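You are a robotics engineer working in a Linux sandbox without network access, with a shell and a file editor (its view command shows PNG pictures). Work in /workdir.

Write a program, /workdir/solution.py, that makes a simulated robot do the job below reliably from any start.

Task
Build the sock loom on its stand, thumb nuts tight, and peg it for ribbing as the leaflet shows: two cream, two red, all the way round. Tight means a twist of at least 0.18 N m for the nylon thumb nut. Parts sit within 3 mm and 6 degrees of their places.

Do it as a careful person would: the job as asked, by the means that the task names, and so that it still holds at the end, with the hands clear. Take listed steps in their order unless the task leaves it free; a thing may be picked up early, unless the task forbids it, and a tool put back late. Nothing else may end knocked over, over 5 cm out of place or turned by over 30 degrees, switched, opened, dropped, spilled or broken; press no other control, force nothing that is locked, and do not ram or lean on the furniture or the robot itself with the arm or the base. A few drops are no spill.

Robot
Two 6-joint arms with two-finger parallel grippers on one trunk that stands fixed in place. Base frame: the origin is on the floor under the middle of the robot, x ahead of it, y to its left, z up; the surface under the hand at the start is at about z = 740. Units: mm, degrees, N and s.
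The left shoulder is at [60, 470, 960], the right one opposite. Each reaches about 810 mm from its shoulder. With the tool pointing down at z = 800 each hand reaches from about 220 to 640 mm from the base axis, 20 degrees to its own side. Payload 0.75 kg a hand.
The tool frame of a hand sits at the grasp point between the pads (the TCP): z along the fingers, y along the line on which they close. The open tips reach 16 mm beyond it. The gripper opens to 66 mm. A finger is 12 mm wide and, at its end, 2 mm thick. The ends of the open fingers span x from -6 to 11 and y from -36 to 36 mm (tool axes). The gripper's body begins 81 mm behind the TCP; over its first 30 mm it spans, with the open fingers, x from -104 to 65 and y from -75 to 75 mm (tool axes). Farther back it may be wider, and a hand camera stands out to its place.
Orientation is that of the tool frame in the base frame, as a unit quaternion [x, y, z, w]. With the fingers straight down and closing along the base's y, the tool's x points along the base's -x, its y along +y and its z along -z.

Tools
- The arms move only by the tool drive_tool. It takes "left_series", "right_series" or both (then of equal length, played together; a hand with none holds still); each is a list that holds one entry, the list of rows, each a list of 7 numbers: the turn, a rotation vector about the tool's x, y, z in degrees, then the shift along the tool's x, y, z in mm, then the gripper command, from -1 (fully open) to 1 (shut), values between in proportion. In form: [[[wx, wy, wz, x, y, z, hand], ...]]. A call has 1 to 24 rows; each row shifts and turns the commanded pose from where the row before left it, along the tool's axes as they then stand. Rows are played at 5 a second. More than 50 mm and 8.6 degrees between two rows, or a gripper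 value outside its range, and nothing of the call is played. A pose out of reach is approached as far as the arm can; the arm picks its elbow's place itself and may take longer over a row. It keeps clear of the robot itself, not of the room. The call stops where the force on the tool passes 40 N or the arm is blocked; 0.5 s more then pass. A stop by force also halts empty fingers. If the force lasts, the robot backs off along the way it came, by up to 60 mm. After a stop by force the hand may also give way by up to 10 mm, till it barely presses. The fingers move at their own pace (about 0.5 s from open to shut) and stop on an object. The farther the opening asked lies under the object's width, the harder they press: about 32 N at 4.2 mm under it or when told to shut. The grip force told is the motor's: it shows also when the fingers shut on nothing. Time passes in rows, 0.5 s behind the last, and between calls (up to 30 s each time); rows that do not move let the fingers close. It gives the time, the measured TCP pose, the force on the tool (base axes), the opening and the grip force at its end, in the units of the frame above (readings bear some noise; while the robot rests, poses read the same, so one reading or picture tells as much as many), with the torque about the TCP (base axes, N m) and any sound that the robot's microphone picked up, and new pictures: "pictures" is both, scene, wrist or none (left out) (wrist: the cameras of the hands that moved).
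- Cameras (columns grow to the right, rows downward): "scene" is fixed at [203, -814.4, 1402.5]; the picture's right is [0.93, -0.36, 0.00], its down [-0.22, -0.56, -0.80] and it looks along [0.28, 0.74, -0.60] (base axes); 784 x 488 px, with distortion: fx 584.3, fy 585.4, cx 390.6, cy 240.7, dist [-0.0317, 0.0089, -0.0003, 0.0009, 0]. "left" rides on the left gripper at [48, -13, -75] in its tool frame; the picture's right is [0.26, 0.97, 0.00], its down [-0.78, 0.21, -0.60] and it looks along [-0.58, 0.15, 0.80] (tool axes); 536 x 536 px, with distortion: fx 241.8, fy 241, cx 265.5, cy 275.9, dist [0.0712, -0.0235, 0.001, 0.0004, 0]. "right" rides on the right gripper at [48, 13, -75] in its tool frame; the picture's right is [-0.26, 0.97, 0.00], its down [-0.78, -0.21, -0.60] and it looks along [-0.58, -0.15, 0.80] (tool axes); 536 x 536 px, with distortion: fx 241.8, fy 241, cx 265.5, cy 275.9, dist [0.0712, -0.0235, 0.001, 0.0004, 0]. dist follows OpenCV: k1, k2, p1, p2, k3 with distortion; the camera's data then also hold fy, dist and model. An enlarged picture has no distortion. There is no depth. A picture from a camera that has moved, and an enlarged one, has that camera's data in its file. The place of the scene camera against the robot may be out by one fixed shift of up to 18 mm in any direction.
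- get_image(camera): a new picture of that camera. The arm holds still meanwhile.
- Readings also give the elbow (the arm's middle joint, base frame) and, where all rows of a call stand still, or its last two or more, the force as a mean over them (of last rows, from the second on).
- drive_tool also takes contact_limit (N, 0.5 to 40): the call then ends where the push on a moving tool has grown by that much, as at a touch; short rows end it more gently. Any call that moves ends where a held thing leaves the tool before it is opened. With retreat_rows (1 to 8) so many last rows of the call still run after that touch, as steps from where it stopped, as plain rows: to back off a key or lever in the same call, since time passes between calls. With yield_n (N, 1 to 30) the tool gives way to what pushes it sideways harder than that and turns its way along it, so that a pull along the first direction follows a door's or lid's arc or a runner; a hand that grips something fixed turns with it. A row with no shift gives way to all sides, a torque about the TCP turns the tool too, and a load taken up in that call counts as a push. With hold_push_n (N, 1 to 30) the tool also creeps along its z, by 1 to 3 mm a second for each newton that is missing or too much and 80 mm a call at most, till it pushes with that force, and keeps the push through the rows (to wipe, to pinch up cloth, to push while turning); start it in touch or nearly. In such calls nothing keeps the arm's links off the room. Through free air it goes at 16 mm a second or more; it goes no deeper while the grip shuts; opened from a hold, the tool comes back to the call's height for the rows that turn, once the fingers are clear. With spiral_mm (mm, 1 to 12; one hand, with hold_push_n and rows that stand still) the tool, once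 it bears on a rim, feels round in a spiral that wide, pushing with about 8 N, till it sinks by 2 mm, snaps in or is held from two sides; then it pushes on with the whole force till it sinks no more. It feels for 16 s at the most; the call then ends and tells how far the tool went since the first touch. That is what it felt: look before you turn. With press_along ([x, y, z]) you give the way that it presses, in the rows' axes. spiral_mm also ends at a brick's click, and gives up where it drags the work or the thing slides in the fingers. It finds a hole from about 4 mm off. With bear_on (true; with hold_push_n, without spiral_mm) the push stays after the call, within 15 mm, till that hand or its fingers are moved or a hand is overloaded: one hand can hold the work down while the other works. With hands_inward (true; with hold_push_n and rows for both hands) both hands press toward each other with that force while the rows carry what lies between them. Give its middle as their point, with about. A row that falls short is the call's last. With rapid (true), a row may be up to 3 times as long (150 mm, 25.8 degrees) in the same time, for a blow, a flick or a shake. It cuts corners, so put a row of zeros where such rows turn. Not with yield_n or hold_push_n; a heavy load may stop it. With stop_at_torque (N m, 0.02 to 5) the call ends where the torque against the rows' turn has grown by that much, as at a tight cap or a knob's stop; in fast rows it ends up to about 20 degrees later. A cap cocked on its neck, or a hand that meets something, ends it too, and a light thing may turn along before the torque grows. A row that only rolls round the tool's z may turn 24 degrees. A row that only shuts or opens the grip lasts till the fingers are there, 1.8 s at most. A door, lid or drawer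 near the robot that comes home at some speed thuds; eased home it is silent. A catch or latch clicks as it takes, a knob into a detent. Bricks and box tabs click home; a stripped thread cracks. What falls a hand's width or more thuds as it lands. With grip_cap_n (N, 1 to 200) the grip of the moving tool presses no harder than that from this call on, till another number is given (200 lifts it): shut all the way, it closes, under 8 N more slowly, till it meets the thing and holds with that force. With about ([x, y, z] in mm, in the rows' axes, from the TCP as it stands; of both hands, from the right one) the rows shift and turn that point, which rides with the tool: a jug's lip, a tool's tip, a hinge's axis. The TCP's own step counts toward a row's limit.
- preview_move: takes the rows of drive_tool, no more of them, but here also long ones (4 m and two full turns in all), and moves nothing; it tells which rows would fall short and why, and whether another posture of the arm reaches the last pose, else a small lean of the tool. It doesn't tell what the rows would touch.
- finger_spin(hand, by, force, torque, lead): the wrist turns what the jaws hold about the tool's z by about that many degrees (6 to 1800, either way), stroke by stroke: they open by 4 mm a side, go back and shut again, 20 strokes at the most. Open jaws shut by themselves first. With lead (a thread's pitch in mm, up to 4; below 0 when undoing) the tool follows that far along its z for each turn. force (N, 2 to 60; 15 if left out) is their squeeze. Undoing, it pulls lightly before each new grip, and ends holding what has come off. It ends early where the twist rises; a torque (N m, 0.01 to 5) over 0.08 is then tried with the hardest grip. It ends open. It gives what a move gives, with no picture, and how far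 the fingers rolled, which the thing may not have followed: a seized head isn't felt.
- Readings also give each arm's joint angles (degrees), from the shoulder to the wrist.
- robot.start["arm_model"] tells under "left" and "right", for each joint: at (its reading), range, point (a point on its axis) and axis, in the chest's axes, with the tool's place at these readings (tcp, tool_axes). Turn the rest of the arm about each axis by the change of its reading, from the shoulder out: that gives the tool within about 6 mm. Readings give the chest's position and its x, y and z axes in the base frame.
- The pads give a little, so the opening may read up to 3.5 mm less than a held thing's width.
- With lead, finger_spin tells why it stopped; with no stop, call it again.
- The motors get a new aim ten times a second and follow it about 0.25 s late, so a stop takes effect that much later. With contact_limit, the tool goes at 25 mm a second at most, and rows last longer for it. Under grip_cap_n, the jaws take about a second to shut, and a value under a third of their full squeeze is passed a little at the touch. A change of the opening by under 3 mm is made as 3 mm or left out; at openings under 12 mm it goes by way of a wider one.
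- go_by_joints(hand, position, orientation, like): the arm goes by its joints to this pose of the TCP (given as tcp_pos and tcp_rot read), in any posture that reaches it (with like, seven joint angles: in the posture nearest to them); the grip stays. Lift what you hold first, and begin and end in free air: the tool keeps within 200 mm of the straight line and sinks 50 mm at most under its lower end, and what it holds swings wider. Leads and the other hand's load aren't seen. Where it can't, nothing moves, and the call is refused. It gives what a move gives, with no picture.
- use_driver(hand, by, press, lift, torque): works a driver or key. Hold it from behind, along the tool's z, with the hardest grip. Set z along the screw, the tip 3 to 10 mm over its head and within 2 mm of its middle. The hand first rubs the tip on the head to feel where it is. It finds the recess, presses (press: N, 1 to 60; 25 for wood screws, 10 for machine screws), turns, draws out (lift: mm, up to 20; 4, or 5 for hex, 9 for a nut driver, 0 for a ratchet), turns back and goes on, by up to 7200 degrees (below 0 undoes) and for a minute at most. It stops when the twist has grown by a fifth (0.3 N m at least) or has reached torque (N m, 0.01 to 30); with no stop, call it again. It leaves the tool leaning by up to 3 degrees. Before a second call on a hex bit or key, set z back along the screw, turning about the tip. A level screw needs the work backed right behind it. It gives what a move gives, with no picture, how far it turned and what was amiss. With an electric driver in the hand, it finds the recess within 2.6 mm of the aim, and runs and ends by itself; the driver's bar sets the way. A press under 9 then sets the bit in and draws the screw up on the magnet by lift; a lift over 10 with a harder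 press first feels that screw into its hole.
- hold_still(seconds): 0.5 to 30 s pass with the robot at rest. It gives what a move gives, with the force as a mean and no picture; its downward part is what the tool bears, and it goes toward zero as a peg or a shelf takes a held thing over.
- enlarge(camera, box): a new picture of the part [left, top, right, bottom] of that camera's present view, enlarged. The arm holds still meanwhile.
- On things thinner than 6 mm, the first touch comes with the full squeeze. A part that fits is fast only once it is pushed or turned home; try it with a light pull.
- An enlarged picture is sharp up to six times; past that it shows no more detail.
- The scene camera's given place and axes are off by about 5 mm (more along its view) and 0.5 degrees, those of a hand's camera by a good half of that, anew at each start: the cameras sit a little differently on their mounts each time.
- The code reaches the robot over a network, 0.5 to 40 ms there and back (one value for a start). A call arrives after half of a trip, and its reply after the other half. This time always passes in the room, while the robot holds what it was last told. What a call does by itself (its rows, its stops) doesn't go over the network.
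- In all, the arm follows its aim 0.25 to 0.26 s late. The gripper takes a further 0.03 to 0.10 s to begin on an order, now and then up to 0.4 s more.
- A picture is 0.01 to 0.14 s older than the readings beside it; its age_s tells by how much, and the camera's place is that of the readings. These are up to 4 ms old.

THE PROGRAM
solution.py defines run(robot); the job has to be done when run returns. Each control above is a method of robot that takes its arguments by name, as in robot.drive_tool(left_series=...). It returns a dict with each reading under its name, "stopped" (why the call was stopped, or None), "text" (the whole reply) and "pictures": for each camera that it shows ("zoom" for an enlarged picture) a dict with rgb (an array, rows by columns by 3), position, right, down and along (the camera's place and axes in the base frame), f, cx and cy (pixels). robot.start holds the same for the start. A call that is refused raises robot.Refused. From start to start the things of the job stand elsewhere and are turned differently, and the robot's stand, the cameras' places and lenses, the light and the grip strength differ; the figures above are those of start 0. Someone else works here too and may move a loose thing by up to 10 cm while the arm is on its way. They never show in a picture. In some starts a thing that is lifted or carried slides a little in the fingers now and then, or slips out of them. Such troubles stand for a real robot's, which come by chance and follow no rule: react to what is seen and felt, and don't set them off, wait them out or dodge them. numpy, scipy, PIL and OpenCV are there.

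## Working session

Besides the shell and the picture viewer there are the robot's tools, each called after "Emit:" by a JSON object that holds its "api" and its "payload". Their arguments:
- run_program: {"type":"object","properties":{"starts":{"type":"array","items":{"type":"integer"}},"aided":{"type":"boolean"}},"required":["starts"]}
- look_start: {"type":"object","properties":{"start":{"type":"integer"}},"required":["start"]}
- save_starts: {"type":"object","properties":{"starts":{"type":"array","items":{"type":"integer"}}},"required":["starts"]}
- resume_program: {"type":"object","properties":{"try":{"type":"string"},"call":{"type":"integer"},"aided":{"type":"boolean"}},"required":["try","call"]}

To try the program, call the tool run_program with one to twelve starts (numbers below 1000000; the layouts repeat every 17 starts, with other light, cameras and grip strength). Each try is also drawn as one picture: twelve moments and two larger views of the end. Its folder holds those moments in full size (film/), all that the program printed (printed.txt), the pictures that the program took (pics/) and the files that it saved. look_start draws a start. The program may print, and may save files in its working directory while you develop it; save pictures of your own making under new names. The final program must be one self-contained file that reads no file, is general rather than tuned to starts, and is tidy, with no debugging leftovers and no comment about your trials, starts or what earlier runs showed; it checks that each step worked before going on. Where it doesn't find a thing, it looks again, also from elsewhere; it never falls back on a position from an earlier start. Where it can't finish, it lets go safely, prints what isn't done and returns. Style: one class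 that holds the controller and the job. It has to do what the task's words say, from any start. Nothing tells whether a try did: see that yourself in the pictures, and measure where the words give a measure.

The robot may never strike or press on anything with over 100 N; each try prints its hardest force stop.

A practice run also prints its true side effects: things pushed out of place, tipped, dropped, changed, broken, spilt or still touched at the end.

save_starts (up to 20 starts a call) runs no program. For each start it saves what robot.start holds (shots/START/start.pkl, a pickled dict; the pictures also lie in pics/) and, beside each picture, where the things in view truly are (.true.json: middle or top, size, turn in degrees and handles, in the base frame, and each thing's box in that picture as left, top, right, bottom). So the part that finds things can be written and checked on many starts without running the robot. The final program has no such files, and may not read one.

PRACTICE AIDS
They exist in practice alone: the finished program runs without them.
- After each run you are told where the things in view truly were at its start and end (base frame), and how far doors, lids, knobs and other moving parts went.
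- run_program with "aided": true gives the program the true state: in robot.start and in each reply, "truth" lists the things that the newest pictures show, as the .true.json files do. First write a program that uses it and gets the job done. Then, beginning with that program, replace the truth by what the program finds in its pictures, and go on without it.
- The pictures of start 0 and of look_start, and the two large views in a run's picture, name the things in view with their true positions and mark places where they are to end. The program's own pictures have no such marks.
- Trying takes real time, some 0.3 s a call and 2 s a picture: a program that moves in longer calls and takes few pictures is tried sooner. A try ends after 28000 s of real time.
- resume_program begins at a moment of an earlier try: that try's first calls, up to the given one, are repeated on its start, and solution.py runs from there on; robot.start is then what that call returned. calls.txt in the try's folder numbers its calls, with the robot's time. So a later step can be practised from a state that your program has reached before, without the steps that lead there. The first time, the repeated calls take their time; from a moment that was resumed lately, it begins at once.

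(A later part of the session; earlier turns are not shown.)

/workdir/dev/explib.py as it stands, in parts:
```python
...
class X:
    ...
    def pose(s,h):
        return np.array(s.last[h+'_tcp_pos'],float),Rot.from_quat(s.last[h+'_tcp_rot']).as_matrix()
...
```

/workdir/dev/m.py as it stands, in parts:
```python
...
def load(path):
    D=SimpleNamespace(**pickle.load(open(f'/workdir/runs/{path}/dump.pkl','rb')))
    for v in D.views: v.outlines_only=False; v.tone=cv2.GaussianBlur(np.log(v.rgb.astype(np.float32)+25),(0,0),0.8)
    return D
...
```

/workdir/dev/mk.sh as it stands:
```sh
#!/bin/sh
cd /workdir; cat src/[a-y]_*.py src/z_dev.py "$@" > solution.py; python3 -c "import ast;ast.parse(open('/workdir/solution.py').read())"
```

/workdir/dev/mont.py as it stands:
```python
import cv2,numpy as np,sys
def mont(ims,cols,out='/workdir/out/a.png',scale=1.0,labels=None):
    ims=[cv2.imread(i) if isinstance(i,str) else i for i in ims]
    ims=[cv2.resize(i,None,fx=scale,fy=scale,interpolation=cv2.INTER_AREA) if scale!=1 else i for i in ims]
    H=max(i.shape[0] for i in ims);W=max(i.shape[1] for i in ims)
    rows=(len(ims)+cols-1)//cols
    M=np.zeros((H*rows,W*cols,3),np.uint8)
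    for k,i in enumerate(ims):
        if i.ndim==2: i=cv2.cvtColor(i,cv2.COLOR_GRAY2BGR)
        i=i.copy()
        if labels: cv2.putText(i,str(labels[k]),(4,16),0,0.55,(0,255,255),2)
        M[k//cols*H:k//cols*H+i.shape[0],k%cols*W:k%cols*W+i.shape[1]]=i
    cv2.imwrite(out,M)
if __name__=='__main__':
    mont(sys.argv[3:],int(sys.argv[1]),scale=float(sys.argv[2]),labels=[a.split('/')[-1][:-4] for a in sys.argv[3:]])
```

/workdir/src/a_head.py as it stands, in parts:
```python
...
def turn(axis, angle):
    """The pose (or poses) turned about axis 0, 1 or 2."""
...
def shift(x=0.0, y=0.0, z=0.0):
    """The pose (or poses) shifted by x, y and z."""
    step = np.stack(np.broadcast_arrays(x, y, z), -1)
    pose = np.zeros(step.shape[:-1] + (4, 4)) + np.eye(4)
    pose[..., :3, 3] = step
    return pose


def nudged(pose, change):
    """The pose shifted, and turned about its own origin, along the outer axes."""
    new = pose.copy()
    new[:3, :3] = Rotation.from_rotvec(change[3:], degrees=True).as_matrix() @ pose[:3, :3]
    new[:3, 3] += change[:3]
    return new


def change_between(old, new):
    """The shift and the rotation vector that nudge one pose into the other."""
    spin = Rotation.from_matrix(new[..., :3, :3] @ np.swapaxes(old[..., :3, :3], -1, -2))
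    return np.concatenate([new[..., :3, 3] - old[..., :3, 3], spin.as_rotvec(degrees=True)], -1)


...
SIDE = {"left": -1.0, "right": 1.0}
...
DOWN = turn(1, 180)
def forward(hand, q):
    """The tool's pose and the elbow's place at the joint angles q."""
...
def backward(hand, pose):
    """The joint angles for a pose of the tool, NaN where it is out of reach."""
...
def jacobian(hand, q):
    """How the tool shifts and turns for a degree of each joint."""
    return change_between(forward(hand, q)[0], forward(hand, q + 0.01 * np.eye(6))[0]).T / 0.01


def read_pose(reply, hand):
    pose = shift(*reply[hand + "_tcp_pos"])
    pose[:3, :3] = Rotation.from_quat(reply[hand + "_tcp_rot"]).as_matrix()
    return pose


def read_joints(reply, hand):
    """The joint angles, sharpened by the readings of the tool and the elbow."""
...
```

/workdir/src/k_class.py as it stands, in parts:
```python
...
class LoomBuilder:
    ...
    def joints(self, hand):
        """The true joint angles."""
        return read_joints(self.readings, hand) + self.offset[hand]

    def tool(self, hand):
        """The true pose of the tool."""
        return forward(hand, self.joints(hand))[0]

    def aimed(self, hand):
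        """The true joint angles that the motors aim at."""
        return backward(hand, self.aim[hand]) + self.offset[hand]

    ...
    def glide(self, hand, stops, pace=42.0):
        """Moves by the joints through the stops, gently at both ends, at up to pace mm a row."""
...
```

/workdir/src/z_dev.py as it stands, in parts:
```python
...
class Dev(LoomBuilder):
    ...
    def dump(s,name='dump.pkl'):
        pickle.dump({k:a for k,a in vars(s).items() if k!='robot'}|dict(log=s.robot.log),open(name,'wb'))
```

```bash
cd /workdir; cat src/k_class.py src/z_dev.py dev/m.py dev/x1.py
```

```text
# ---------------------------------------------------------------- the robot and the job

OPEN = 66.0
WHOLE_VIEW, TOP_HALVES = (70, 0, 466, 396), ((0, 0, 290, 290), (246, 0, 536, 290))
CALIBRATION_LOOKS = ((0, 20, 0, 340), (0, 20, 70, 290), (50, 30, 0, 280), (0, 40, 0, 320),
                     (-50, 30, 0, 280), (0, 20, -70, 290), (0, 15, 0, 190))


class LoomBuilder:
    def __init__(self, robot):
        self.robot = robot
        self.readings = robot.start
        self.aim = {hand: read_pose(robot.start, hand) for hand in SIDE}
        self.stated_mount = {hand: inv(self.aim[hand]) @ camera_pose(robot.start["pictures"][hand]) for hand in SIDE}
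        self.mount = dict(self.stated_mount)
        self.offset = {hand: np.zeros(6) for hand in SIDE}
        self.opening = {hand: OPEN for hand in SIDE}
        self.stand = SimpleNamespace(shape=STAND, pose=None)
        self.sightings = []

    # ------------------------------------------------------------ moving

    def joints(self, hand):
        """The true joint angles."""
        return read_joints(self.readings, hand) + self.offset[hand]

    def tool(self, hand):
        """The true pose of the tool."""
        return forward(hand, self.joints(hand))[0]

    def aimed(self, hand):
        """The true joint angles that the motors aim at."""
        return backward(hand, self.aim[hand]) + self.offset[hand]

    def play(self, hand, path, **options):
        """Drives the joints through the path, a row for each step; gives why it stopped, if it did."""
        rows, last = [], self.aim[hand]
        for pose in forward(hand, np.array(path) - self.offset[hand])[0]:
            step = change_between(np.eye(4), inv(last) @ pose)
            rows.append(([*step[3:].tolist(), *step[:3].tolist(), 1 - self.opening[hand] / 33], pose))
            last = pose
        for first in range(0, len(rows), 24):
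            batch = rows[first:first + 24]
            self.readings = self.robot.drive_tool(**{hand + "_series": [[row for row, _ in batch]]}, **options)
            self.aim[hand] = batch[-1][1]
            if self.readings["stopped"]:
                self.aim[hand] = read_pose(self.readings, hand)
                return self.readings["stopped"]
        return None

    def glide(self, hand, stops, pace=42.0):
        """Moves by the joints through the stops, gently at both ends, at up to pace mm a row."""
        stops = np.array([self.aimed(hand), *stops])
        fine = np.vstack([np.linspace(a, b, 20, endpoint=False) for a, b in zip(stops, stops[1:])] + [stops[-1]])
        poses = forward(hand, fine)[0]
        steps = change_between(poses[:-1], poses[1:])
        cost = np.maximum(np.linalg.norm(steps[:, :3], axis=1) / pace, np.linalg.norm(steps[:, 3:], axis=1) / 7.5)
        done = np.r_[0, np.cumsum(cost + 1e-9)]
        count = int(np.ceil(done[-1])) + 1
        stride = np.minimum(np.minimum(np.arange(count), np.arange(count)[::-1]) + 1, 2)
        marks = np.cumsum(stride) / stride.sum() * done[-1]
        return self.play(hand, np.transpose([np.interp(marks, done, joint) for joint in fine.T]))

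    def park(self, hand):
        side = SIDE[hand]
        self.glide(hand, [backward(hand, shift(330, -430 * side, 1010) @ turn(2, 10 * side) @ DOWN)])

    # ------------------------------------------------------------ looking

    def look(self, hand, box):
        picture = self.robot.enlarge(camera=hand, box=[int(edge) for edge in box])["pictures"]["zoom"]
        tool = self.tool(hand)
        view = make_view(picture, tool @ self.mount[hand], tool, self.readings[hand + "_width"])
        view.hand, view.motors = hand, read_joints(self.readings, hand)
        return view

    def face(self, hand, spot, bearing, tilt, roll, distance, low=11):
        """Brings the camera to that distance from the spot, which it then sees clear of the fingers."""
        for more in range(0, 40, 3):
            pose = (shift(*spot) @ turn(2, bearing) @ turn(1, -tilt - more) @ DOWN @ turn(2, roll)
                    @ shift(*(turn(1, -low)[:3, 2] * -distance - self.mount[hand][:3, 3])))
            q = backward(hand, pose)
            if np.all((q > JOINT_RANGE[0] + [0, 0, 25, 0, 0, 0]) & (q < JOINT_RANGE[1])):
                self.glide(hand, [q])
                return True
        return False

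    def find_stand(self, view, area):
        """The stand's pose in a view whose camera may be some degrees off, or None."""
        plain, doubt, fits = against_mat(view), [20, 20, 10, 3, 3, 5], []
        for pose, _ in wooden_candidates(STAND, [plain], area, MAT, 5, step=4, headings=np.arange(-45, 46, 3.0)):
            pose = fit(STAND, pose, [plain], doubt, reaches=(25, 20, 15, 10, 6, 3)).pose
            fits.append(fit(STAND, pose, [view], doubt, reaches=(2.5, 2, 1.5, 1, 1)))
        best = max(fits, key=lambda result: result.share * (result.count > 250))
        return best.pose if best.share > 0.75 and best.count > 250 else None

    def calibrate(self):
        """Finds the stand and, from views of it, the errors of the joints and of the cameras' mounts."""
        for hand in SIDE:
            self.park(hand)
        for hand, side in SIDE.items():
            for x, y in ((435, 20), (500, 20), (370, 20), (435, 150), (435, -110)):
                self.face(hand, (x, y, MAT), 0, 5, -15 * side, 400)
                place = self.find_stand(self.look(hand, (0, 0, 536, 536)), (200, 700, -300, 340))
                if place is not None:
                    break
            x, y, _ = place[:3, 3]
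            self.stand.pose = shift(x, y, MAT) @ turn(2, heading(place))
            outward = np.degrees(np.arctan2(y - SHOULDER[hand][1], x - SHOULDER[hand][0]))
            for swing, tilt, roll, distance in CALIBRATION_LOOKS:
                if self.face(hand, (x, y, MAT + 20), outward + swing, tilt, roll, distance):
                    view = self.look(hand, WHOLE_VIEW)
                    pose = self.find_stand(view, (x - 200, x + 200, y - 220, y + 220))
                    if pose is not None:
                        self.note_sighting(view, self.stand, pose)
            self.park(hand)
        self.adjust([self.stand])

    def note_sighting(self, view, part, start):
        """Keeps a part's pose as one picture tells it, with the weight that this deserves."""
        seen = fit(part.shape, start, [view], [5, 5, 5, 2, 2, 2], reaches=(3, 2, 1, 1))
        if seen.share > 0.75 and seen.count > 100:
            spread = 4 * inv(seen.information + 1e-3 * np.eye(6)) + np.diag(np.repeat([0.35, 0.08], 3) ** 2)
            self.sightings.append(SimpleNamespace(hand=view.hand, motors=view.motors, part=part,
                                                  pose=inv(view.camera) @ seen.pose,
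                                                  weight=np.linalg.cholesky(inv(spread)).T))

    def adjust(self, parts):
        """Finds the joints' offsets, the cameras' mounts and the parts' places that suit all sightings."""
        doubt = np.r_[[1.5, 1.5, 1.5, 3, 2, 5, 3, 3, 3, 0.4, 0.4, 0.4] * 2, [50, 50, 0.5, 10] * len(parts)]

        def unpack(x):
            arms = {hand: (x[12 * i:][:6], nudged(self.stated_mount[hand], x[12 * i + 6:][:6]))
                    for i, hand in enumerate(SIDE)}
            return arms, [nudged(part.pose, [dx, dy, MAT + dz - part.pose[2, 3], 0, 0, spin])
                          for part, (dx, dy, dz, spin) in zip(parts, x[24:].reshape(-1, 4))]

        def misses(x):
            arms, poses = unpack(x)
            found = [x / doubt]
            for hand, (offset, mount) in arms.items():
                seen = [s for s in self.sightings if s.hand == hand]
                told = forward(hand, np.array([s.motors for s in seen]) + offset)[0] @ mount @ [s.pose for s in seen]
                truly = np.array([poses[[id(part) for part in parts].index(id(s.part))] for s in seen])
                found.append(([s.weight for s in seen] @ change_between(truly, told)[..., None]).ravel())
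            return np.concatenate(found)

        x = least_squares(misses, np.zeros(len(doubt)), loss="soft_l1").x
        x = least_squares(misses, x, loss="cauchy", f_scale=2).x
        self.residual, self.calib = misses(x)[len(x):].reshape(-1, 6), x
        arms, poses = unpack(x)
        for hand, (offset, mount) in arms.items():
            self.offset[hand], self.mount[hand] = offset, mount
        for part, pose in zip(parts, poses):
            part.pose = pose

    def survey_views(self, hand):
        """Pictures of the hand's half of the table from several places."""
        side, views = SIDE[hand], []
        x, y, _ = self.stand.pose[:3, 3]
        for ahead, aside, tilt in ((-130, 400, 0), (-20, 400, 5), (80, 400, 15), (170, 400, 25),
                                   (170, 130, 25), (80, 130, 15), (-20, 130, 5), (-130, 130, 0)):
            if self.face(hand, (x + ahead, y - side * aside, MAT), 0, tilt, -15 * side, 330, low=2):
                views += [self.look(hand, box) for box in TOP_HALVES]
        return views

import pickle, time
np.set_printoptions(precision=2,suppress=True,linewidth=170)
class Spy:
    def __init__(s,robot): s._r=robot; s.start=robot.start; s.Refused=robot.Refused; s.log=[]; s.truth={}; s._note(robot.start); s.n=0
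    def _note(s,r):
        if r.get('truth'): s.lasttruth=r['truth']
    def __getattr__(s,name):
        f=getattr(s._r,name)
        def g(**k):
            r=f(**k); s.n+=1; s._note(r)
            s.log.append(dict(name=name,args=k,res={a:b for a,b in r.items() if a!='pictures'})); return r
        return g
LOG=open('log.txt','w')
def say(*a): print(*a,file=LOG,flush=True)
def slim(v): return SimpleNamespace(**{k:a for k,a in vars(v).items() if k not in('tone',)})
class Dev(LoomBuilder):
    def __init__(s,robot):
        super().__init__(Spy(robot)); s.views=[]
    def look(s,hand,box):
        v=super().look(hand,box); v.truth=s.robot.log[-1]['res'].get('truth'); v.n=s.robot.n; s.views.append(slim(v)); return v
    def play(s,hand,path,**o):
        r=super().play(hand,path,**o)
        if r: say('STOP',s.robot.n,hand,r)
        return r
    def dump(s,name='dump.pkl'):
        pickle.dump({k:a for k,a in vars(s).items() if k!='robot'}|dict(log=s.robot.log),open(name,'wb'))
import sys,glob,pickle,json,time; sys.path.insert(0,'/workdir/dev')
for _f in sorted(glob.glob('/workdir/src/[a-y]_*.py')): exec(compile(open(_f).read(),_f,'exec'))
from mont import mont
np.set_printoptions(precision=2,suppress=True,linewidth=170)
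def overlay(view,items,others=(),sc=1,im=None):
    if im is None: im=cv2.resize(view.rgb[:,:,::-1],None,fx=sc,fy=sc,interpolation=cv2.INTER_CUBIC)
    for shape,pose,*col in items:
        for p in visible_edges(view,shape,pose,others)[1]:
            cv2.circle(im,tuple(int(a) for a in np.round(((p+.5)*sc-.5)*8)),6,col[0] if col else (0,255,255),-1,cv2.LINE_AA,3)
    return im
def undist(p):
    K=np.array([[p['f'],0,p['cx']],[0,p['fy'],p['cy']],[0,0,1]]); N=K.copy(); N[1,1]=p['f']
    return dict(p,rgb=cv2.undistort(p['rgb'],K,np.array(p['dist'],float),None,N))
def load(path):
    D=SimpleNamespace(**pickle.load(open(f'/workdir/runs/{path}/dump.pkl','rb')))
    for v in D.views: v.outlines_only=False; v.tone=cv2.GaussianBlur(np.log(v.rgb.astype(np.float32)+25),(0,0),0.8)
    return D
def alltruth(D):
    out={}
    for l in D.log:
        for t in l['res'].get('truth') or []: out[(t['name'],tuple(t['centre']))]=t
    return list(out.values())
def load2(s):
    D=load(f'009_start{s}')
    for v in D.views: v.camera=forward(v.hand,v.motors+D.offset[v.hand])[0]@D.mount[v.hand]
    T=alltruth(D); A=[];B=[]
    for t in T:
        if t['name'] in('loom rail','loom cross bar'):
            p=min(D.parts[2:],key=lambda p:np.linalg.norm(p.pose[:2,3]-t['centre'][:2])); A.append(t['centre'][:2]);B.append(p.pose[:2,3])
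    M=cv2.estimateAffinePartial2D(np.array(A,'f4'),np.array(B,'f4'),method=cv2.LMEDS)[0]
    for t in T: t['xy']=M@np.r_[t['centre'][:2],1]
    D.T=T; D.V=D.views[D.nsurvey:]
    return D
def run(robot):
    b=Dev(robot)
    try:
        b.calibrate(); say(b.calib); say(b.residual); say(b.stand.pose); say('t',b.readings['time'])
        b.nsurvey=len(b.views)
        for h in SIDE: b.survey_views(h); b.park(h)
        say('t',b.readings['time'])
    finally: b.dump()
```

```bash
cd /workdir; ls runs runs/009_start3 runs/009_start3/* | head -80; tail -5 runs/009_start3/calls.txt; cat dev/b12.py dev/b15.py
```

```text
runs/009_start3/calls.txt
runs/009_start3/dump.pkl
runs/009_start3/film.png
runs/009_start3/log.txt
runs/009_start3/printed.txt
runs/009_start3/solution.py

runs:
002_start13
003_start6
004_start6
005_start0
005_start10
005_start6
005_start8
006_start10
006_start8
007_start0
007_start6
008_start0
008_start10
008_start16
008_start8
009_start0
009_start1
009_start10
009_start11
009_start16
009_start2
009_start3
009_start4
009_start5
009_start7
009_start8
009_start9

runs/009_start3:
calls.txt
dump.pkl
film
film.png
log.txt
pics
printed.txt
solution.py

runs/009_start3/film:
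00_0s.png
01_8s.png
02_20s.png
03_27s.png
04_34s.png
05_47s.png
06_53s.png
07_67s.png
08_73s.png
09_79s.png
10_90s.png
11_93s.png

runs/009_start3/pics:
000_left.json
000_left.png
000_right.json
000_right.png
000_scene.json
000_scene.png
005_zoom.json
005_zoom.png
007_zoom.json
007_zoom.png
010_zoom.json
010_zoom.png
012_zoom.json
012_zoom.png
015_zoom.json
015_zoom.png
017_zoom.json
017_zoom.png
020_zoom.json
82 88.9 s enlarge
83 90.3 s drive_tool
84 90.3 s enlarge
85 90.3 s enlarge
86 92.7 s drive_tool
exec(open('/workdir/dev/m.py').read())
def fingers(width):
    one=np.vstack([line((9.2,2.7,12.7),(13.2,11.5,-7.3)),line((7.8,-.13,14.7),(.1,-.13,14.7)),line((-1.6,0,12.7),(-11.85,2.9,-15.3))])+[0,width/2,0,0,0,0]
    return SimpleNamespace(edges=np.vstack([one,one*[1,-1,1,1,-1,1]]),boxes=np.array([[(0,0,90),(1,1,91)]],float),profile=None)
for s in (0,1,2,3,4,5,7,8,9,10,11,16):
    D=load(f'009_start{s}'); V=D.views[D.nsurvey:]; x,y,_=D.stand.pose[:3,3]
    b=LoomBuilder(SimpleNamespace(start=pickle.load(open(f'shots/{s}/start.pkl','rb')))); b.stand.pose=D.stand.pose; b.offset=D.offset; b.mount=D.mount
    def recam():
        for v in D.views: v.camera=forward(v.hand,v.motors+b.offset[v.hand])[0]@b.mount[v.hand]
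    recam(); area=(x-240,x+290,y-560,y+560); t=time.time(); parts=[b.stand]
    for shape,n in ((HOLDER,1),(RAIL,2),(BAR,2)):
        C=wooden_candidates(shape,V,area,MAT,n,step=2,headings=np.arange(0,180 if shape.half_turn else 360,3.))
        parts+=[SimpleNamespace(shape=shape,pose=fit(shape,c,V,[5,5,.01,.001,.001,3],reaches=(4,2.5,1.5)).pose) for c,_ in C]
    t=time.time()
    for v in D.views:
        for p in parts: b.note_sighting(v,p,p.pose)
    t1=time.time()-t; b.adjust(parts); recam()
    print(s,len(b.sightings),np.sqrt((b.residual**2).mean(0)),b.stand.pose[:3,3],round(heading(b.stand.pose),2),[round(float(fit(p.shape,p.pose,V,[5,5,.01,.001,.001,3],reaches=(2,1.5)).share),2) for p in parts],round(t1,1),round(time.time()-t,1))
    o=[]
    for h in SIDE:
        W=[SimpleNamespace(**{**vars(v),'camera':b.mount[h],'free':np.ones_like(v.free)}) for v in D.views[:D.nsurvey] if v.hand==h][1:]
        o.append(fit(fingers(66.1),np.eye(4),W,[3,3,3,.01,.01,.01],reaches=(5,3,2,1,.5,.5)).pose[:3,3])
    print('     fingers',*o)
    for v in D.views: del v.tone
    D.parts=parts; D.offset=b.offset; D.mount=b.mount; D.stand=b.stand; pickle.dump(vars(D),open(f'runs/009_start{s}/dump.pkl','wb'))
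exec(open('/workdir/dev/m.py').read())
ims=[]
for s in (0,1,2,3,4,5,7,8,9,10,11,16):
    D=load2(s); V=D.V; x,y,z=D.stand.pose[:3,3]; step=1.5; t=time.time()
    for h in SIDE:
        T=np.vstack([sample(tint(v.rgb),px)[0][sample(v.free,px,0)[0]>0] for v in D.views[:D.nsurvey] if v.hand==h for px in [project(v,carried(D.stand.pose,frame(112,-130,130,0)[:,:3]))[0][None]]])
        for v in D.views:
            if v.hand==h: v.mat_tint=np.median(T,0)
    area=(x-240,x+290,y-560,y+560); X,Y=np.meshgrid(np.arange(area[0],area[1],step),np.arange(area[2],area[3],step))
    F=np.full(X.shape,z-9,'f4')
    def paint(pose,lo,hi):
        c=carried(pose,[(lo[0],lo[1],hi[2]),(hi[0],lo[1],hi[2]),(hi[0],hi[1],hi[2]),(lo[0],hi[1],hi[2])])
        m=cv2.fillConvexPoly(np.zeros(X.shape,'u1'),np.int32((c[:,:2]-[area[0],area[2]])/step),1); F[m>0]=np.maximum(F[m>0],c[:,2].max())
    paint(D.stand.pose,(-162,-445,0),(188,445,0))
    for p in D.parts:
        for lo,hi in p.shape.boxes: paint(p.pose,lo,hi)
    def rep(name,S,n,apart=12):
        o=''
        for r,c,sc in peaks(S,n,apart/step):
            xy=np.array([X[r,c],Y[r,c]]); t=min(D.T,key=lambda t:np.linalg.norm(t['xy']-xy)); d=np.linalg.norm(t['xy']-xy)
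            o+=f" {sc:.2f}"+(f"{t['name'][0]}{'L' if t['tilt'] else ''}{d:.0f}" if d<12 else f"?({xy[0]:.0f},{xy[1]:.0f})")
        print(s,name,o)
    M=[]
    for col in ('cream','red'):
        m=colour_map(V,col,area,[F+18,F+27,F+36],step); M.append(m); rep(col,patch_scores(m,11,11,0,step),8)
        m=colour_map(V,col,area,[F+6],step); M.append(m); rep(col+' ly',np.max([patch_scores(m,46,11,a,step) for a in range(0,180,10)],0),3,25)
    m=colour_map(V,'white',area,[F+14],step); M.append(m); rep('nut',patch_scores(m,25,25,0,step),6,20)
    if s in(8,10): ims+=[np.uint8(255*m.T[::-1,::-1]) for m in (M[0],M[1],M[4])]
print(time.time()-t)
mont([ims[i] for i in (0,3,1,4,2,5)],2)
```

View /workdir/start0/pics/000_scene.png

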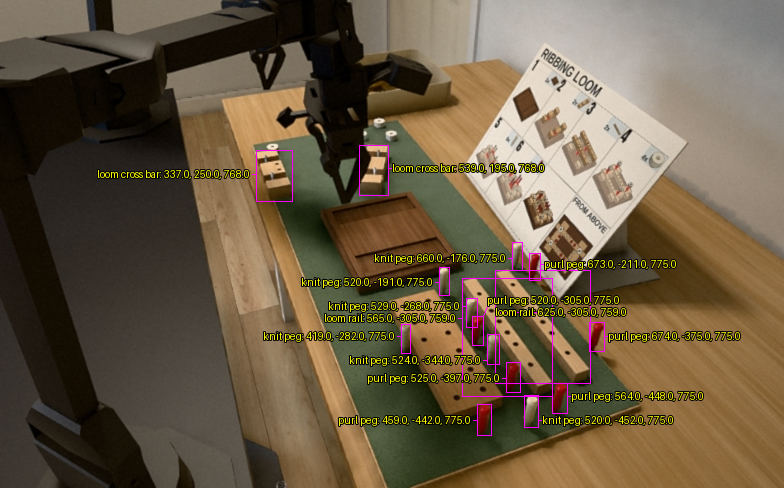

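```bash
cd /workdir; cat > dev/c1.py <<'E'
exec(open('/workdir/dev/m.py').read())
for s in (0,1,2,3,4,5,7,8,9,10,11,16):
    D=SimpleNamespace(**pickle.load(open(f'/workdir/runs/009_start{s}/dump.pkl','rb')))
    st=pickle.load(open(f'shots/{s}/start.pkl','rb'))
    for h in SIDE:
        aim=read_pose(st,h); q0=read_joints(st,h); R=[]
        for l in D.log:
            if l['name']=='drive_tool' and h+'_series' in l['args']:
                for r in l['args'][h+'_series'][0]:
                    m=np.eye(4); m[:3,:3]=Rotation.from_rotvec(r[:3],degrees=True).as_matrix(); m[:3,3]=r[3:6]; aim=aim@m
                q=read_joints(l['res'],h); c=backward(h,aim); R.append(np.r_[q-q0,c-q,q]); q0=q
        R=np.array(R); o=''
        for j in range(6):
            k=abs(R[:,j])>2; A=np.c_[np.ones(k.sum()),np.sign(R[k,j])]; x=np.linalg.lstsq(A,R[k,6+j],rcond=None)[0]
            o+=f' | {x[0]:5.2f} {x[1]:4.2f} {np.std(R[k,6+j]-A@x):4.2f}'
        print(s,h[0],o)
E
python3 dev/c1.py; python3 - <<'E'
import pickle
D=pickle.load(open('/workdir/runs/009_start3/dump.pkl','rb'))
print(D.keys()); print(D['log'][-1]['res']['text']); 
for p in D['parts']: print(p.shape.name,p.pose[:3,3])
E
```

```text
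0 l  |  0.10 0.21 0.26 | -0.62 0.44 0.56 |  0.75 0.02 0.97 | -0.20 0.31 0.41 | -0.69 -0.23 0.50 |  0.13 0.33 0.40
0 r  | -0.05 0.19 0.21 | -0.29 0.47 0.34 |  0.09 0.33 0.50 |  0.15 0.00 0.39 | -0.25 0.04 0.41 | -0.06 0.36 0.43
1 l  |  0.07 0.22 0.19 | -0.29 0.43 0.23 |  0.01 0.32 0.35 | -0.17 0.19 0.35 | -0.19 0.07 0.30 |  0.15 0.40 0.40
1 r  |  0.10 0.12 0.17 | -0.36 0.49 0.37 |  0.15 0.21 0.51 | -0.18 0.28 0.25 | -0.31 0.02 0.39 |  0.24 0.31 0.23
2 l  |  0.17 0.04 0.28 | -0.28 0.48 0.37 |  0.09 0.31 0.56 | -0.36 0.04 0.26 | -0.32 0.07 0.38 |  0.29 0.27 0.31
2 r  | -0.28 0.30 0.22 | -0.87 0.58 0.49 | -0.58 0.45 0.51 |  1.21 0.23 0.40 | -0.01 0.23 0.30 | -0.37 0.33 0.37
3 l  |  0.24 0.13 0.29 | -0.06 0.52 0.13 | -0.26 0.40 0.24 | -0.51 0.18 0.42 |  0.12 0.00 0.20 |  0.34 0.10 0.49
3 r  |  0.07 0.10 0.22 | -0.30 0.56 0.31 | -0.08 0.31 0.35 |  0.02 0.31 0.48 | -0.04 0.11 0.29 |  0.09 0.22 0.31
4 l  |  0.11 0.26 0.27 | -0.09 0.37 0.28 | -0.14 0.37 0.36 | -0.11 0.31 0.65 | -0.07 0.08 0.28 |  0.15 0.43 0.76
4 r  |  0.15 -0.00 0.21 | -0.24 0.52 0.33 | -0.08 0.34 0.58 | -0.40 0.34 0.38 | -0.24 -0.01 0.31 |  0.13 0.23 0.38
5 l  |  0.07 0.08 0.26 | -0.22 0.50 0.26 | -0.01 0.51 0.47 | -0.22 0.13 0.31 | -0.29 0.06 0.25 |  0.11 0.34 0.44
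5 r  |  0.01 0.08 0.28 | -0.35 0.50 0.36 |  0.14 0.34 0.37 |  0.19 0.25 0.48 | -0.28 0.02 0.27 |  0.04 0.23 0.39
7 l  |  0.25 0.14 0.43 | -0.12 0.51 0.25 | -0.34 0.38 0.41 | -0.44 0.12 0.26 |  0.02 0.10 0.23 |  0.32 0.29 0.46
7 r  |  0.09 0.25 0.23 | -0.52 0.36 0.54 |  0.55 -0.08 0.89 | -0.09 0.40 0.37 | -0.45 -0.14 0.46 |  0.19 0.43 0.41
8 l  |  0.03 0.14 0.32 | -0.22 0.36 0.27 | -0.06 0.44 0.39 |  0.04 0.21 0.85 | -0.17 0.02 0.24 | -0.05 0.40 0.72
8 r  |  0.04 0.18 0.29 | -0.12 0.46 0.61 |  0.14 0.01 1.02 |  0.14 0.44 0.34 | -0.16 -0.10 0.52 |  0.13 0.42 0.39
9 l  |  0.39 -0.04 0.35 |  0.11 0.53 0.23 | -0.41 0.43 0.26 | -0.30 0.43 0.47 |  0.14 0.06 0.20 |  0.36 0.23 0.57
9 r  | -0.09 0.19 0.18 | -0.27 0.47 0.38 |  0.00 0.42 0.30 |  0.38 0.19 0.23 | -0.30 0.13 0.24 | -0.15 0.37 0.25
10 l  |  0.24 0.21 0.29 | -0.17 0.48 0.22 | -0.10 0.51 0.34 | -0.55 0.20 0.28 | -0.19 0.05 0.20 |  0.32 0.25 0.31
10 r  |  0.12 0.15 0.23 | -0.34 0.61 0.35 |  0.21 0.52 0.38 | -0.05 0.26 0.51 | -0.35 0.06 0.24 |  0.05 0.20 0.37
11 l  |  0.19 0.18 0.33 | -0.10 0.50 0.41 | -0.10 0.43 0.67 | -0.39 0.36 0.48 | -0.17 -0.03 0.35 |  0.29 0.20 0.37
11 r  |  0.06 0.24 0.21 | -0.41 0.51 0.47 |  0.11 0.20 0.61 |  0.09 0.32 0.26 | -0.12 0.04 0.43 |  0.18 0.45 0.28
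16 l  |  0.15 0.01 0.42 | -0.15 0.64 0.43 | -0.06 0.42 0.66 | -0.10 0.44 0.46 | -0.07 -0.05 0.39 |  0.11 0.12 0.61
16 r  | -0.15 0.20 0.27 | -0.27 0.25 0.36 |  0.12 0.32 0.54 |  0.64 -0.05 0.47 | -0.35 0.07 0.39 | -0.34 0.25 0.46
dict_keys(['readings', 'aim', 'mount', 'offset', 'opening', 'stand', 'views', 'residual', 'calib', 'nsurvey', 'log', 'parts'])
time: 92.7
left_tcp_pos: [333.8, 433.7, 1004.6]
left_tcp_rot: [0.08, 0.997, 0.012, 0.009]
left_wrist_force: [3.9, -1.5, 0.2]
left_torque: [0.03, 0.02, 0.06]
left_width: 65.9
left_grip_force: 0.0
left_joint angles: [8.6, -15.1, 0.0, 116.8, -1.4, 77.4, -0.4]
left_elbow: [40.0, 473.0, 1265.1]
right_tcp_pos: [332.1, -426.8, 1008.9]
right_tcp_rot: [-0.04, 0.999, 0.017, -0.003]
right_wrist_force: [6.0, 2.2, 2.4]
right_torque: [-0.04, 0.07, -0.04]
right_width: 65.9
right_grip_force: 0.1
right_joint angles: [7.6, -14.7, 0.0, 115.6, 2.0, 79.3, 2.7]
right_elbow: [41.9, -471.9, 1265.1]
right joints allow a turn about the tool's z of: [170.0, -170.0]
chest position: [-0.1, -0.0, 960.3]
chest axes: [[1.0, 0.0, 0.0], [0.0, 1.0, 0.0], [0.0, 0.0, 1.0]]
stand [434.16023972  20.22315992 748.10135212]
peg holder [ 414.4218408  -254.85151966  749.40638297]
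rail [ 574.60083869 -254.89331598  748.96569617]
rail [ 490.44502428 -256.92662337  748.95587293]
cross bar [343.01949359 226.39018634 749.98976301]
cross bar [593.03660751 258.33028439 750.58232989]
```

```bash
cd /workdir; cat > dev/st.py <<'E'
# usage: st.py pickle > state literal (slim) for resume experiments
import sys,pickle,base64,zlib
D=pickle.load(open(sys.argv[1],'rb'))
for k in ('views','log','readings','residual','calib','shots'): D.pop(k,None)
print('STATE=%r'%base64.b85encode(zlib.compress(pickle.dumps(D))))
E
cat > src/z_dev.py <<'E'

import pickle, time, base64, zlib, traceback
np.set_printoptions(precision=2,suppress=True,linewidth=170)
class Spy:
    def __init__(s,robot,n=0): s._r=robot; s.start=robot.start; s.Refused=robot.Refused; s.log=[]; s.n=n
    def __getattr__(s,name):
        f=getattr(s._r,name)
        def g(**k):
            r=f(**k); s.n+=1
            s.log.append(dict(n=s.n,name=name,args=k,res={a:b for a,b in r.items() if a!='pictures'})); return r
        return g
LOG=open('log.txt','w')
def say(*a): print(*a,file=LOG,flush=True)
def slim(v): return SimpleNamespace(**{k:a for k,a in vars(v).items() if k not in('tone',)})
class Dev(LoomBuilder):
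    def __init__(s,robot,state=None,n=0):
        if state is None: super().__init__(Spy(robot))
        else:
            st=pickle.loads(zlib.decompress(base64.b85decode(state))); vars(s).update(st)
            s.robot=Spy(robot,st.get('ncall',n)); s.readings=robot.start
        s.views=[]
    def look(s,hand,box):
        v=super().look(hand,box); v.truth=s.robot.log[-1]['res'].get('truth'); v.n=s.robot.n; s.views.append(slim(v)); return v
    def play(s,hand,path,**o):
        r=super().play(hand,path,**o)
        if r: say('STOP',s.robot.n,hand,r)
        return r
    def checkpoint(s):
        pickle.dump({k:a for k,a in vars(s).items() if k not in('robot','views')}|dict(ncall=s.robot.n),open(f'ck{s.robot.n}.pkl','wb'))
    def dump(s,name='dump.pkl'):
        pickle.dump({k:a for k,a in vars(s).items() if k!='robot'}|dict(log=s.robot.log,ncall=s.robot.n),open(name,'wb'))
E
python3 dev/st.py runs/009_start3/dump.pkl > dev/state.py; wc -c dev/state.py
cat > dev/xl.py <<'E'
PINCH=np.array([3.5,0,9.])
DEAD=np.array([.3,.7,.5,.27,.25,.45])
def grasp(z,yaw,tilt=0,x=0,y=0): return shift(x,y,z)@turn(2,yaw)@turn(1,-tilt)@DOWN@shift(*-PINCH)
def quat(p): return Rotation.from_matrix(p[:3,:3]).as_quat().tolist()
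class X(Dev):
    def lag(s,h): return s.aimed(h)-s.joints(h)
    def tell(s,h,tag,target=None):
        r=s.readings
        say(f'{s.robot.n} {tag} t={r["time"]} p',s.tool(h)[:3,3],'lag',s.lag(h),'F',r[h+'_wrist_force'],'w',r[h+'_width'],r[h+'_grip_force'],'' if target is None else change_between(target,s.tool(h)))
    def extra(s):
        say('   >',' | '.join(l for l in s.readings['text'].split('\n') if not l.startswith(('left_','right_','chest','time','truth')))[:600])
    def jump(s,h,pose):
        m=forward(h,backward(h,pose)-s.offset[h])[0]
        s.readings=s.robot.go_by_joints(hand=h,position=m[:3,3].tolist(),orientation=quat(m)); s.aim[h]=m
    def line(s,h,pose,pace=8.,ff=1.,**o):
        a=s.tool(h); ch=change_between(a,pose); n=int(np.ceil(max(np.linalg.norm(ch[:3])/pace,np.linalg.norm(ch[3:])/6)))
        Q=backward(h,np.array([nudged(a,ch*k/n) for k in range(n+1)]))
        return s.play(h,Q[1:]+ff*DEAD*np.clip(np.diff(Q,axis=0)*n/0.15,-1,1),**o)
    def grip(s,h,w,**o):
        s.opening[h]=w; return s.play(h,[s.aimed(h)],**o)
E
cat > dev/x2.py <<'E'
def run(robot):
    b=X(robot,STATE,86); h='left'
    try:
        P=shift(434,60,830)@turn(2,-45)@DOWN
        def probe(tag):
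            q=b.aimed(h); L=[]
            for sg in (1,-1,1,-1):
                b.play(h,[q+sg*2.,q+sg*1.5,q+sg*1,q+sg*.5,q]); L.append(b.lag(h))
            L=np.array(L); say(tag,'bias',L.mean(0),'dead',(L[1::2]-L[::2]).mean(0)/2)
        b.glide(h,[backward(h,shift(z=40)@P)]); b.tell(h,'glide'); probe('initial')
        t=b.readings['time']; b.jump(h,shift(z=30)@P); b.tell(h,'jump'); b.extra(); probe('after jump')
        b.jump(h,shift(z=30)@P); b.tell(h,'jump same'); b.extra(); probe('after jump')
        b.grip(h,0); b.tell(h,'shut')
        # stiffness by contact on the stand's panel
        T=shift(434,30,773+15.5+4)@turn(2,-45)@DOWN
        b.line(h,shift(z=30)@T,20); b.line(h,T,5); b.tell(h,'hover',T)
        a=forward(h,b.aimed(h))[0]
        for k in range(1,11):
            b.play(h,[backward(h,shift(z=-2*k)@a)]*3); b.tell(h,f'press {2*k}')
        b.line(h,shift(z=40)@T,10); b.tell(h,'up'); probe('after press')
        b.line(h,shift(z=6)@T,8); keep=b.aim[h]
        b.line(h,shift(z=-30)@T,4,contact_limit=4); b.tell(h,'contact'); b.extra()
        b.aim[h]=read_pose(b.readings,h)
        b.play(h,[backward(h,shift(z=10*k)@b.tool(h)) for k in (1,2,3,4)]); b.tell(h,'up'); probe('after stop')
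        b.jump(h,shift(z=30)@P); b.tell(h,'jump'); probe('after jump')
        b.line(h,shift(z=2)@T,8)
        b.play(h,[b.aimed(h)]*8,hold_push_n=6); b.tell(h,'hold'); b.extra()
        b.aim[h]=read_pose(b.readings,h)
        b.play(h,[backward(h,shift(z=10*k)@b.tool(h)) for k in (1,2,3,4)]); b.tell(h,'up'); probe('after hold')
        b.jump(h,shift(z=30)@P); b.grip(h,66); b.checkpoint()
    except Exception: say(traceback.format_exc())
    finally: b.dump()
E
dev/mk.sh dev/state.py dev/xl.py dev/x2.py
```

```text
22739 dev/state.py
```

Emit:
{"api": "resume_program", "payload": {"try": "009_start3", "call": 86, "aided": true}}

```text
start 3: the program ran to its end; ended at 170 s after 54 calls; force stops 0; side effects: none; picture: runs/010_start3/film.png
truly, at the start (base frame, mm): loom cross bar middle [345.0, 227.0, 768.0], turned -130.0 degrees; loom cross bar middle [595.0, 258.0, 768.0], turned -178.0 degrees; loom rail middle [491.0, -257.0, 759.0], turned 88.0 degrees; loom rail middle [575.0, -255.0, 759.0], turned -90.0 degrees; knit peg middle [472.0, -417.0, 775.0], turned 164.0 degrees; knit peg middle [528.0, -273.0, 775.0], turned 1.0 degrees; purl peg middle [390.0, -438.0, 766.0], turned 152.0 degrees; purl peg middle [524.0, -400.0, 775.0], turned -163.0 degrees; knit peg middle [529.0, -367.0, 775.0], turned -110.0 degrees; knit peg middle [382.0, -136.0, 775.0], turned 101.0 degrees; purl peg middle [434.0, -345.0, 781.0], turned -77.0 degrees; purl peg middle [634.0, -251.0, 766.0], turned -94.0 degrees; knit peg middle [368.0, -213.0, 775.0], turned -69.0 degrees; knit peg middle [635.0, -296.0, 766.0], turned -36.0 degrees; purl peg middle [367.0, -330.0, 775.0], turned -29.0 degrees; purl peg middle [608.0, -147.0,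 775.0], turned 125.0 degrees
truly, at the end (base frame, mm): loom cross bar middle [345.0, 227.0, 768.0], turned -130.0 degrees; loom cross bar middle [595.0, 258.0, 768.0], turned -178.0 degrees; loom rail middle [491.0, -257.0, 759.0], turned 88.0 degrees; loom rail middle [575.0, -255.0, 759.0], turned -90.0 degrees; knit peg middle [472.0, -417.0, 775.0], turned 164.0 degrees; knit peg middle [528.0, -273.0, 775.0], turned 1.0 degrees; purl peg middle [390.0, -438.0, 766.0], turned 152.0 degrees; purl peg middle [524.0, -400.0, 775.0], turned -163.0 degrees; knit peg middle [529.0, -367.0, 775.0], turned -110.0 degrees; knit peg middle [382.0, -136.0, 775.0], turned 101.0 degrees; purl peg middle [434.0, -345.0, 781.0], turned -77.0 degrees; purl peg middle [634.0, -251.0, 766.0], turned -94.0 degrees; knit peg middle [368.0, -213.0, 775.0], turned -69.0 degrees; knit peg middle [635.0, -296.0, 766.0], turned -36.0 degrees; purl peg middle [367.0, -330.0, 775.0], turned -29.0 degrees; purl peg middle [608.0, -147.0, 775.0], turned 125.0 degrees
```

```bash
cd /workdir; cat runs/010_start3/log.txt
```

```text
87 glide t=95.7 p [433.46  62.5  872.37] lag [ 0.21  0.5  -0.47 -0.22 -0.26  0.29] F [-11.6, 12.6, 0.0] w 65.9 0.1 
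initial bias [ 0.11 -0.42  0.49 -0.31 -0.28  0.07] dead [0.3  0.76 0.28 0.16 0.23 0.24]
92 jump t=102.6 p [435.07  63.09 854.91] lag [ 0.27 -0.55  0.04  0.08 -0.22 -0.02] F [1.6, -1.3, 3.1] w 65.9 0.1 
   > 
after jump bias [-0.02 -1.41 -0.61  0.02 -0.01  0.05] dead [0.26 0.78 0.27 0.28 0.34 0.19]
97 jump same t=109.5 p [435.18  63.25 851.74] lag [ 0.24 -0.71 -0.28  0.23  0.28  0.17] F [2.2, -1.1, 1.5] w 65.9 0.0 
   > 
after jump bias [ 0.01 -1.4  -0.44  0.06 -0.11  0.05] dead [0.27 0.72 0.32 0.15 0.09 0.3 ]
102 shut t=117.0 p [434.73  63.66 852.66] lag [ 0.27 -0.67 -0.17  0.11 -0.06  0.3 ] F [-0.5, 1.0, 2.6] w 0.0 23.5 
104 hover t=119.4 p [431.06  32.74 791.27] lag [-0.26  0.72  0.21  0.08 -1.01 -0.1 ] F [-1.2, 0.9, 17.5] w 0.0 23.2 [-2.94  2.74 -1.23  0.8   0.65 -0.41]
105 press 2 t=120.6 p [431.8   31.71 791.36] lag [-0.27  0.9   0.28  0.08 -0.9  -0.11] F [-4.0, 3.1, 18.1] w 0.0 23.3 
106 press 4 t=121.7 p [431.91  31.6  791.33] lag [-0.27  1.08  0.31  0.09 -1.07 -0.11] F [-3.7, 4.2, 17.9] w 0.0 23.3 
107 press 6 t=122.8 p [432.72  30.64 791.27] lag [-0.26  1.25  0.35  0.07 -0.92 -0.05] F [-3.5, 3.2, 20.4] w 0.0 23.1 
108 press 8 t=124.0 p [432.83  30.61 791.23] lag [-0.26  1.43  0.37  0.07 -1.09 -0.05] F [-7.2, 7.8, 21.8] w 0.0 23.2 
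109 press 10 t=125.1 p [433.02  30.41 791.26] lag [-0.25  1.61  0.42  0.06 -1.24 -0.05] F [-8.2, 8.9, 23.5] w 0.0 22.9 
110 press 12 t=126.2 p [433.21  30.23 791.25] lag [-0.25  1.8   0.44  0.07 -1.38 -0.05] F [-11.8, 11.8, 24.2] w 0.0 23.4 
111 press 14 t=127.4 p [433.8   29.87 791.4 ] lag [-0.24  1.99  0.48  0.09 -1.43 -0.05] F [-8.2, 8.0, 24.8] w 0.0 23.3 
112 press 16 t=128.5 p [433.99  29.66 791.43] lag [-0.23  2.18  0.51  0.08 -1.57 -0.05] F [-10.4, 10.7, 27.7] w 0.0 23.5 
113 press 18 t=129.6 p [434.2   29.55 791.44] lag [-0.23  2.36  0.54  0.09 -1.73 -0.05] F [-13.0, 16.2, 28.7] w 0.0 23.4 
114 press 20 t=130.8 p [434.71  29.12 791.31] lag [-0.22  2.54  0.56  0.09 -1.75 -0.04] F [-10.6, 11.1, 30.3] w 0.0 23.0 
115 up t=132.3 p [428.96  34.5  813.31] lag [-0.12 -2.2  -1.31  0.06  0.39  0.26] F [0.2, 0.1, -5.5] w 0.0 22.9 
after press bias [-0.04 -1.55 -0.39  0.1  -0.05  0.11] dead [0.29 0.8  0.02 0.13 0.24 0.18]
STOP 121 left stopped in row 1 (left hand): the force on the tool changed by as much as was asked; the commanded pose now lies on the row's line, as far along as the tool got
121 contact t=140.9 p [431.86  33.95 791.43] lag [ 0.   -0.05  0.11 -0.02 -0.11  0.03] F [6.3, -8.4, 0.8] w 0.0 22.9 
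   > left joints allow a turn about the tool's z of: [180.0, -160.0] | stopped in row 1 (left hand): the force on the tool changed by as much as was asked; the commanded pose now lies on the row's line, as far along as the tool got
122 up t=142.3 p [428.08  38.03 817.31] lag [-0.01 -0.81 -1.2  -0.04  0.48  0.08] F [-0.8, 0.0, -5.1] w 0.0 23.1 
after stop bias [ 0.09 -0.25  0.1  -0.07 -0.21  0.11] dead [0.3  0.89 0.14 0.05 0.3  0.23]
127 jump t=149.4 p [430.5   62.51 838.09] lag [-0.12 -2.47  0.39  0.08 -0.35 -0.03] F [12.4, -13.6, -1.7] w 0.0 22.8 
after jump bias [-0.   -1.34 -0.64  0.08 -0.02 -0.02] dead [0.33 0.85 0.36 0.13 0.23 0.25]
133 hold t=160.0 p [435.54  34.78 791.69] lag [ 0.77  0.72 -1.11  0.15 -0.19  0.16] F [-5.9, 10.3, 7.6] w 0.0 23.4 
   > left joints allow a turn about the tool's z of: [180.0, -160.0]
134 up t=161.3 p [427.13  36.7  803.47] lag [-0.51 -2.57 -0.5  -0.01  0.49  0.01] F [-0.9, 1.2, -4.5] w 0.0 22.8 
after hold bias [-0.64 -1.75  0.27 -0.22  0.08 -0.04] dead [0.29 0.77 0.35 0.09 0.2  0.24]
```

```bash
cd /workdir; cat > dev/c2.py <<'E'
exec(open('/workdir/dev/m.py').read())
D=SimpleNamespace(**pickle.load(open(f'/workdir/runs/010_start3/dump.pkl','rb')))
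h='left'; aim=None; R=[]
for l in D.log:
    r=l['res']
    if l['name']=='go_by_joints':
        aim=shift(*l['args']['position']); aim[:3,:3]=Rotation.from_quat(l['args']['orientation']).as_matrix()
    elif aim is not None:
        for row in l['args'][h+'_series'][0]:
            m=np.eye(4); m[:3,:3]=Rotation.from_rotvec(row[:3],degrees=True).as_matrix(); m[:3,3]=row[3:6]; aim=aim@m
    if aim is None: continue
    q=read_joints(r,h); J=jacobian(h,q); J=np.vstack([J[:3]/1000*180/np.pi,J[3:]])
    tau=J.T@np.r_[r[h+'_wrist_force'],r[h+'_torque']]
    print(l['n'],l['name'][:5],'lag',backward(h,aim)-q,'tau',-tau, r[h+'_joint angles'][2])
    if l['n']>119: break
print(D.log[5]['res']['text'][-400:])
E
python3 dev/c2.py
```

```text
92 go_by lag [ 0.27 -0.55  0.04  0.08 -0.22 -0.02] tau [0.12 1.9  1.4  0.06 0.37 0.05] 0.0
93 drive lag [-0.32 -2.2  -0.93 -0.24 -0.35 -0.1 ] tau [-0.13 -2.43 -1.66 -0.25 -0.43 -0.14] 0.0
94 drive lag [ 0.27 -0.56 -0.42  0.28  0.31  0.28] tau [0.52 1.81 1.79 0.4  0.79 0.17] 0.0
95 drive lag [-0.25 -2.17 -0.84 -0.27 -0.37 -0.19] tau [-0.19 -2.7  -1.74 -0.21 -0.31 -0.09] 0.0
96 drive lag [ 0.23 -0.69 -0.27  0.31  0.36  0.2 ] tau [-0.06  1.96  2.06  0.16  1.05  0.13] 0.0
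97 go_by lag [ 0.24 -0.71 -0.28  0.23  0.28  0.17] tau [0.39 1.19 1.15 0.33 0.56 0.1 ] 0.0
98 drive lag [-0.2  -1.99 -0.77 -0.19 -0.3  -0.28] tau [ 0.08 -1.94 -1.91 -0.08 -0.9  -0.03] 0.0
99 drive lag [ 0.28 -0.68 -0.15  0.19 -0.1   0.3 ] tau [ 0.23  0.07 -1.08  0.21 -1.03  0.12] 0.0
100 drive lag [-0.31 -2.24 -0.75  0.   -0.11 -0.22] tau [-0.79 -0.97  1.15 -0.4   1.55 -0.06] 0.0
101 drive lag [ 0.28 -0.68 -0.11  0.22  0.06  0.41] tau [0.06 1.76 1.7  0.19 0.8  0.1 ] 0.0
102 drive lag [ 0.27 -0.67 -0.17  0.11 -0.06  0.3 ] tau [ 0.07  1.37  0.52  0.15 -0.16  0.1 ] 0.0
103 drive lag [ 0.2  -0.43 -1.16  0.17 -0.18  0.06] tau [ 0.36 -2.65 -4.85  0.16 -3.71  0.11] 0.0
104 drive lag [-0.26  0.72  0.21  0.08 -1.01 -0.1 ] tau [-0.07  9.55  4.37  0.02 -0.59 -0.11] 0.0
105 drive lag [-0.27  0.9   0.28  0.08 -0.9  -0.11] tau [-0.47  9.29  3.58 -0.11 -1.29 -0.13] 0.0
106 drive lag [-0.27  1.08  0.31  0.09 -1.07 -0.11] tau [ 0.04  9.06  3.33  0.07 -1.42 -0.1 ] 0.0
107 drive lag [-0.26  1.25  0.35  0.07 -0.92 -0.05] tau [-0.25 10.65  4.3  -0.01 -1.25 -0.08] 0.0
108 drive lag [-0.26  1.43  0.37  0.07 -1.09 -0.05] tau [-0.2  10.5   3.12 -0.01 -2.37 -0.06] 0.0
109 drive lag [-0.25  1.61  0.42  0.06 -1.24 -0.05] tau [-0.18 11.13  3.11 -0.04 -2.76 -0.1 ] 0.0
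110 drive lag [-0.25  1.8   0.44  0.07 -1.38 -0.05] tau [-0.68 10.72  2.03 -0.23 -3.69 -0.11] 0.0
111 drive lag [-0.24  1.99  0.48  0.09 -1.43 -0.05] tau [-0.51 11.84  3.52 -0.15 -2.78 -0.1 ] 0.0
112 drive lag [-0.23  2.18  0.51  0.08 -1.57 -0.05] tau [-0.49 12.81  3.29 -0.13 -3.58 -0.08] 0.0
113 drive lag [-0.23  2.36  0.54  0.09 -1.73 -0.05] tau [ 0.44 12.37  1.94  0.17 -4.77 -0.1 ] 0.0
114 drive lag [-0.22  2.54  0.56  0.09 -1.75 -0.04] tau [-0.42 14.16  3.85 -0.12 -3.74 -0.09] 0.0
115 drive lag [-0.12 -2.2  -1.31  0.06  0.39  0.26] tau [ 0.05 -3.03 -1.46  0.05  0.16  0.06] 0.0
116 drive lag [-0.38 -2.48 -0.24  0.11 -0.57 -0.13] tau [-0.66 -2.56 -2.12 -0.43 -0.84 -0.11] 0.0
117 drive lag [ 0.23 -0.83 -0.5   0.24  0.22  0.14] tau [0.07 2.   2.52 0.23 1.59 0.11] 0.0
118 drive lag [-0.27 -2.22 -0.58 -0.18 -0.02 -0.01] tau [-0.38 -0.59  1.13 -0.26  1.51 -0.1 ] 0.0
119 drive lag [ 0.27 -0.67 -0.22  0.22  0.14  0.45] tau [-0.03  1.6   1.45  0.12  0.65  0.12] 0.0
120 drive lag [ 0.38  0.17  0.13  0.33 -0.62 -0.12] tau [ 1.07  4.49  0.4   0.34 -2.    0.05] 0.0
, 1116.0]
right_tcp_pos: [330.5, -427.0, 1008.1]
right_tcp_rot: [-0.04, 0.999, 0.017, -0.003]
right_wrist_force: [4.7, 1.4, 0.2]
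right_torque: [-0.05, 0.06, -0.06]
right_width: 65.9
right_grip_force: 0.1
right_joint angles: [7.5, -15.0, 0.0, 116.0, 2.0, 79.2, 2.5]
right_elbow: [40.0, -472.9, 1265.2]
chest position: [-0.1, -0.0, 960.3]
chest axes: [[1.0, 0.0, 0.0], [0.0, 1.0, 0.0], [0.0, 0.0, 1.0]]
```

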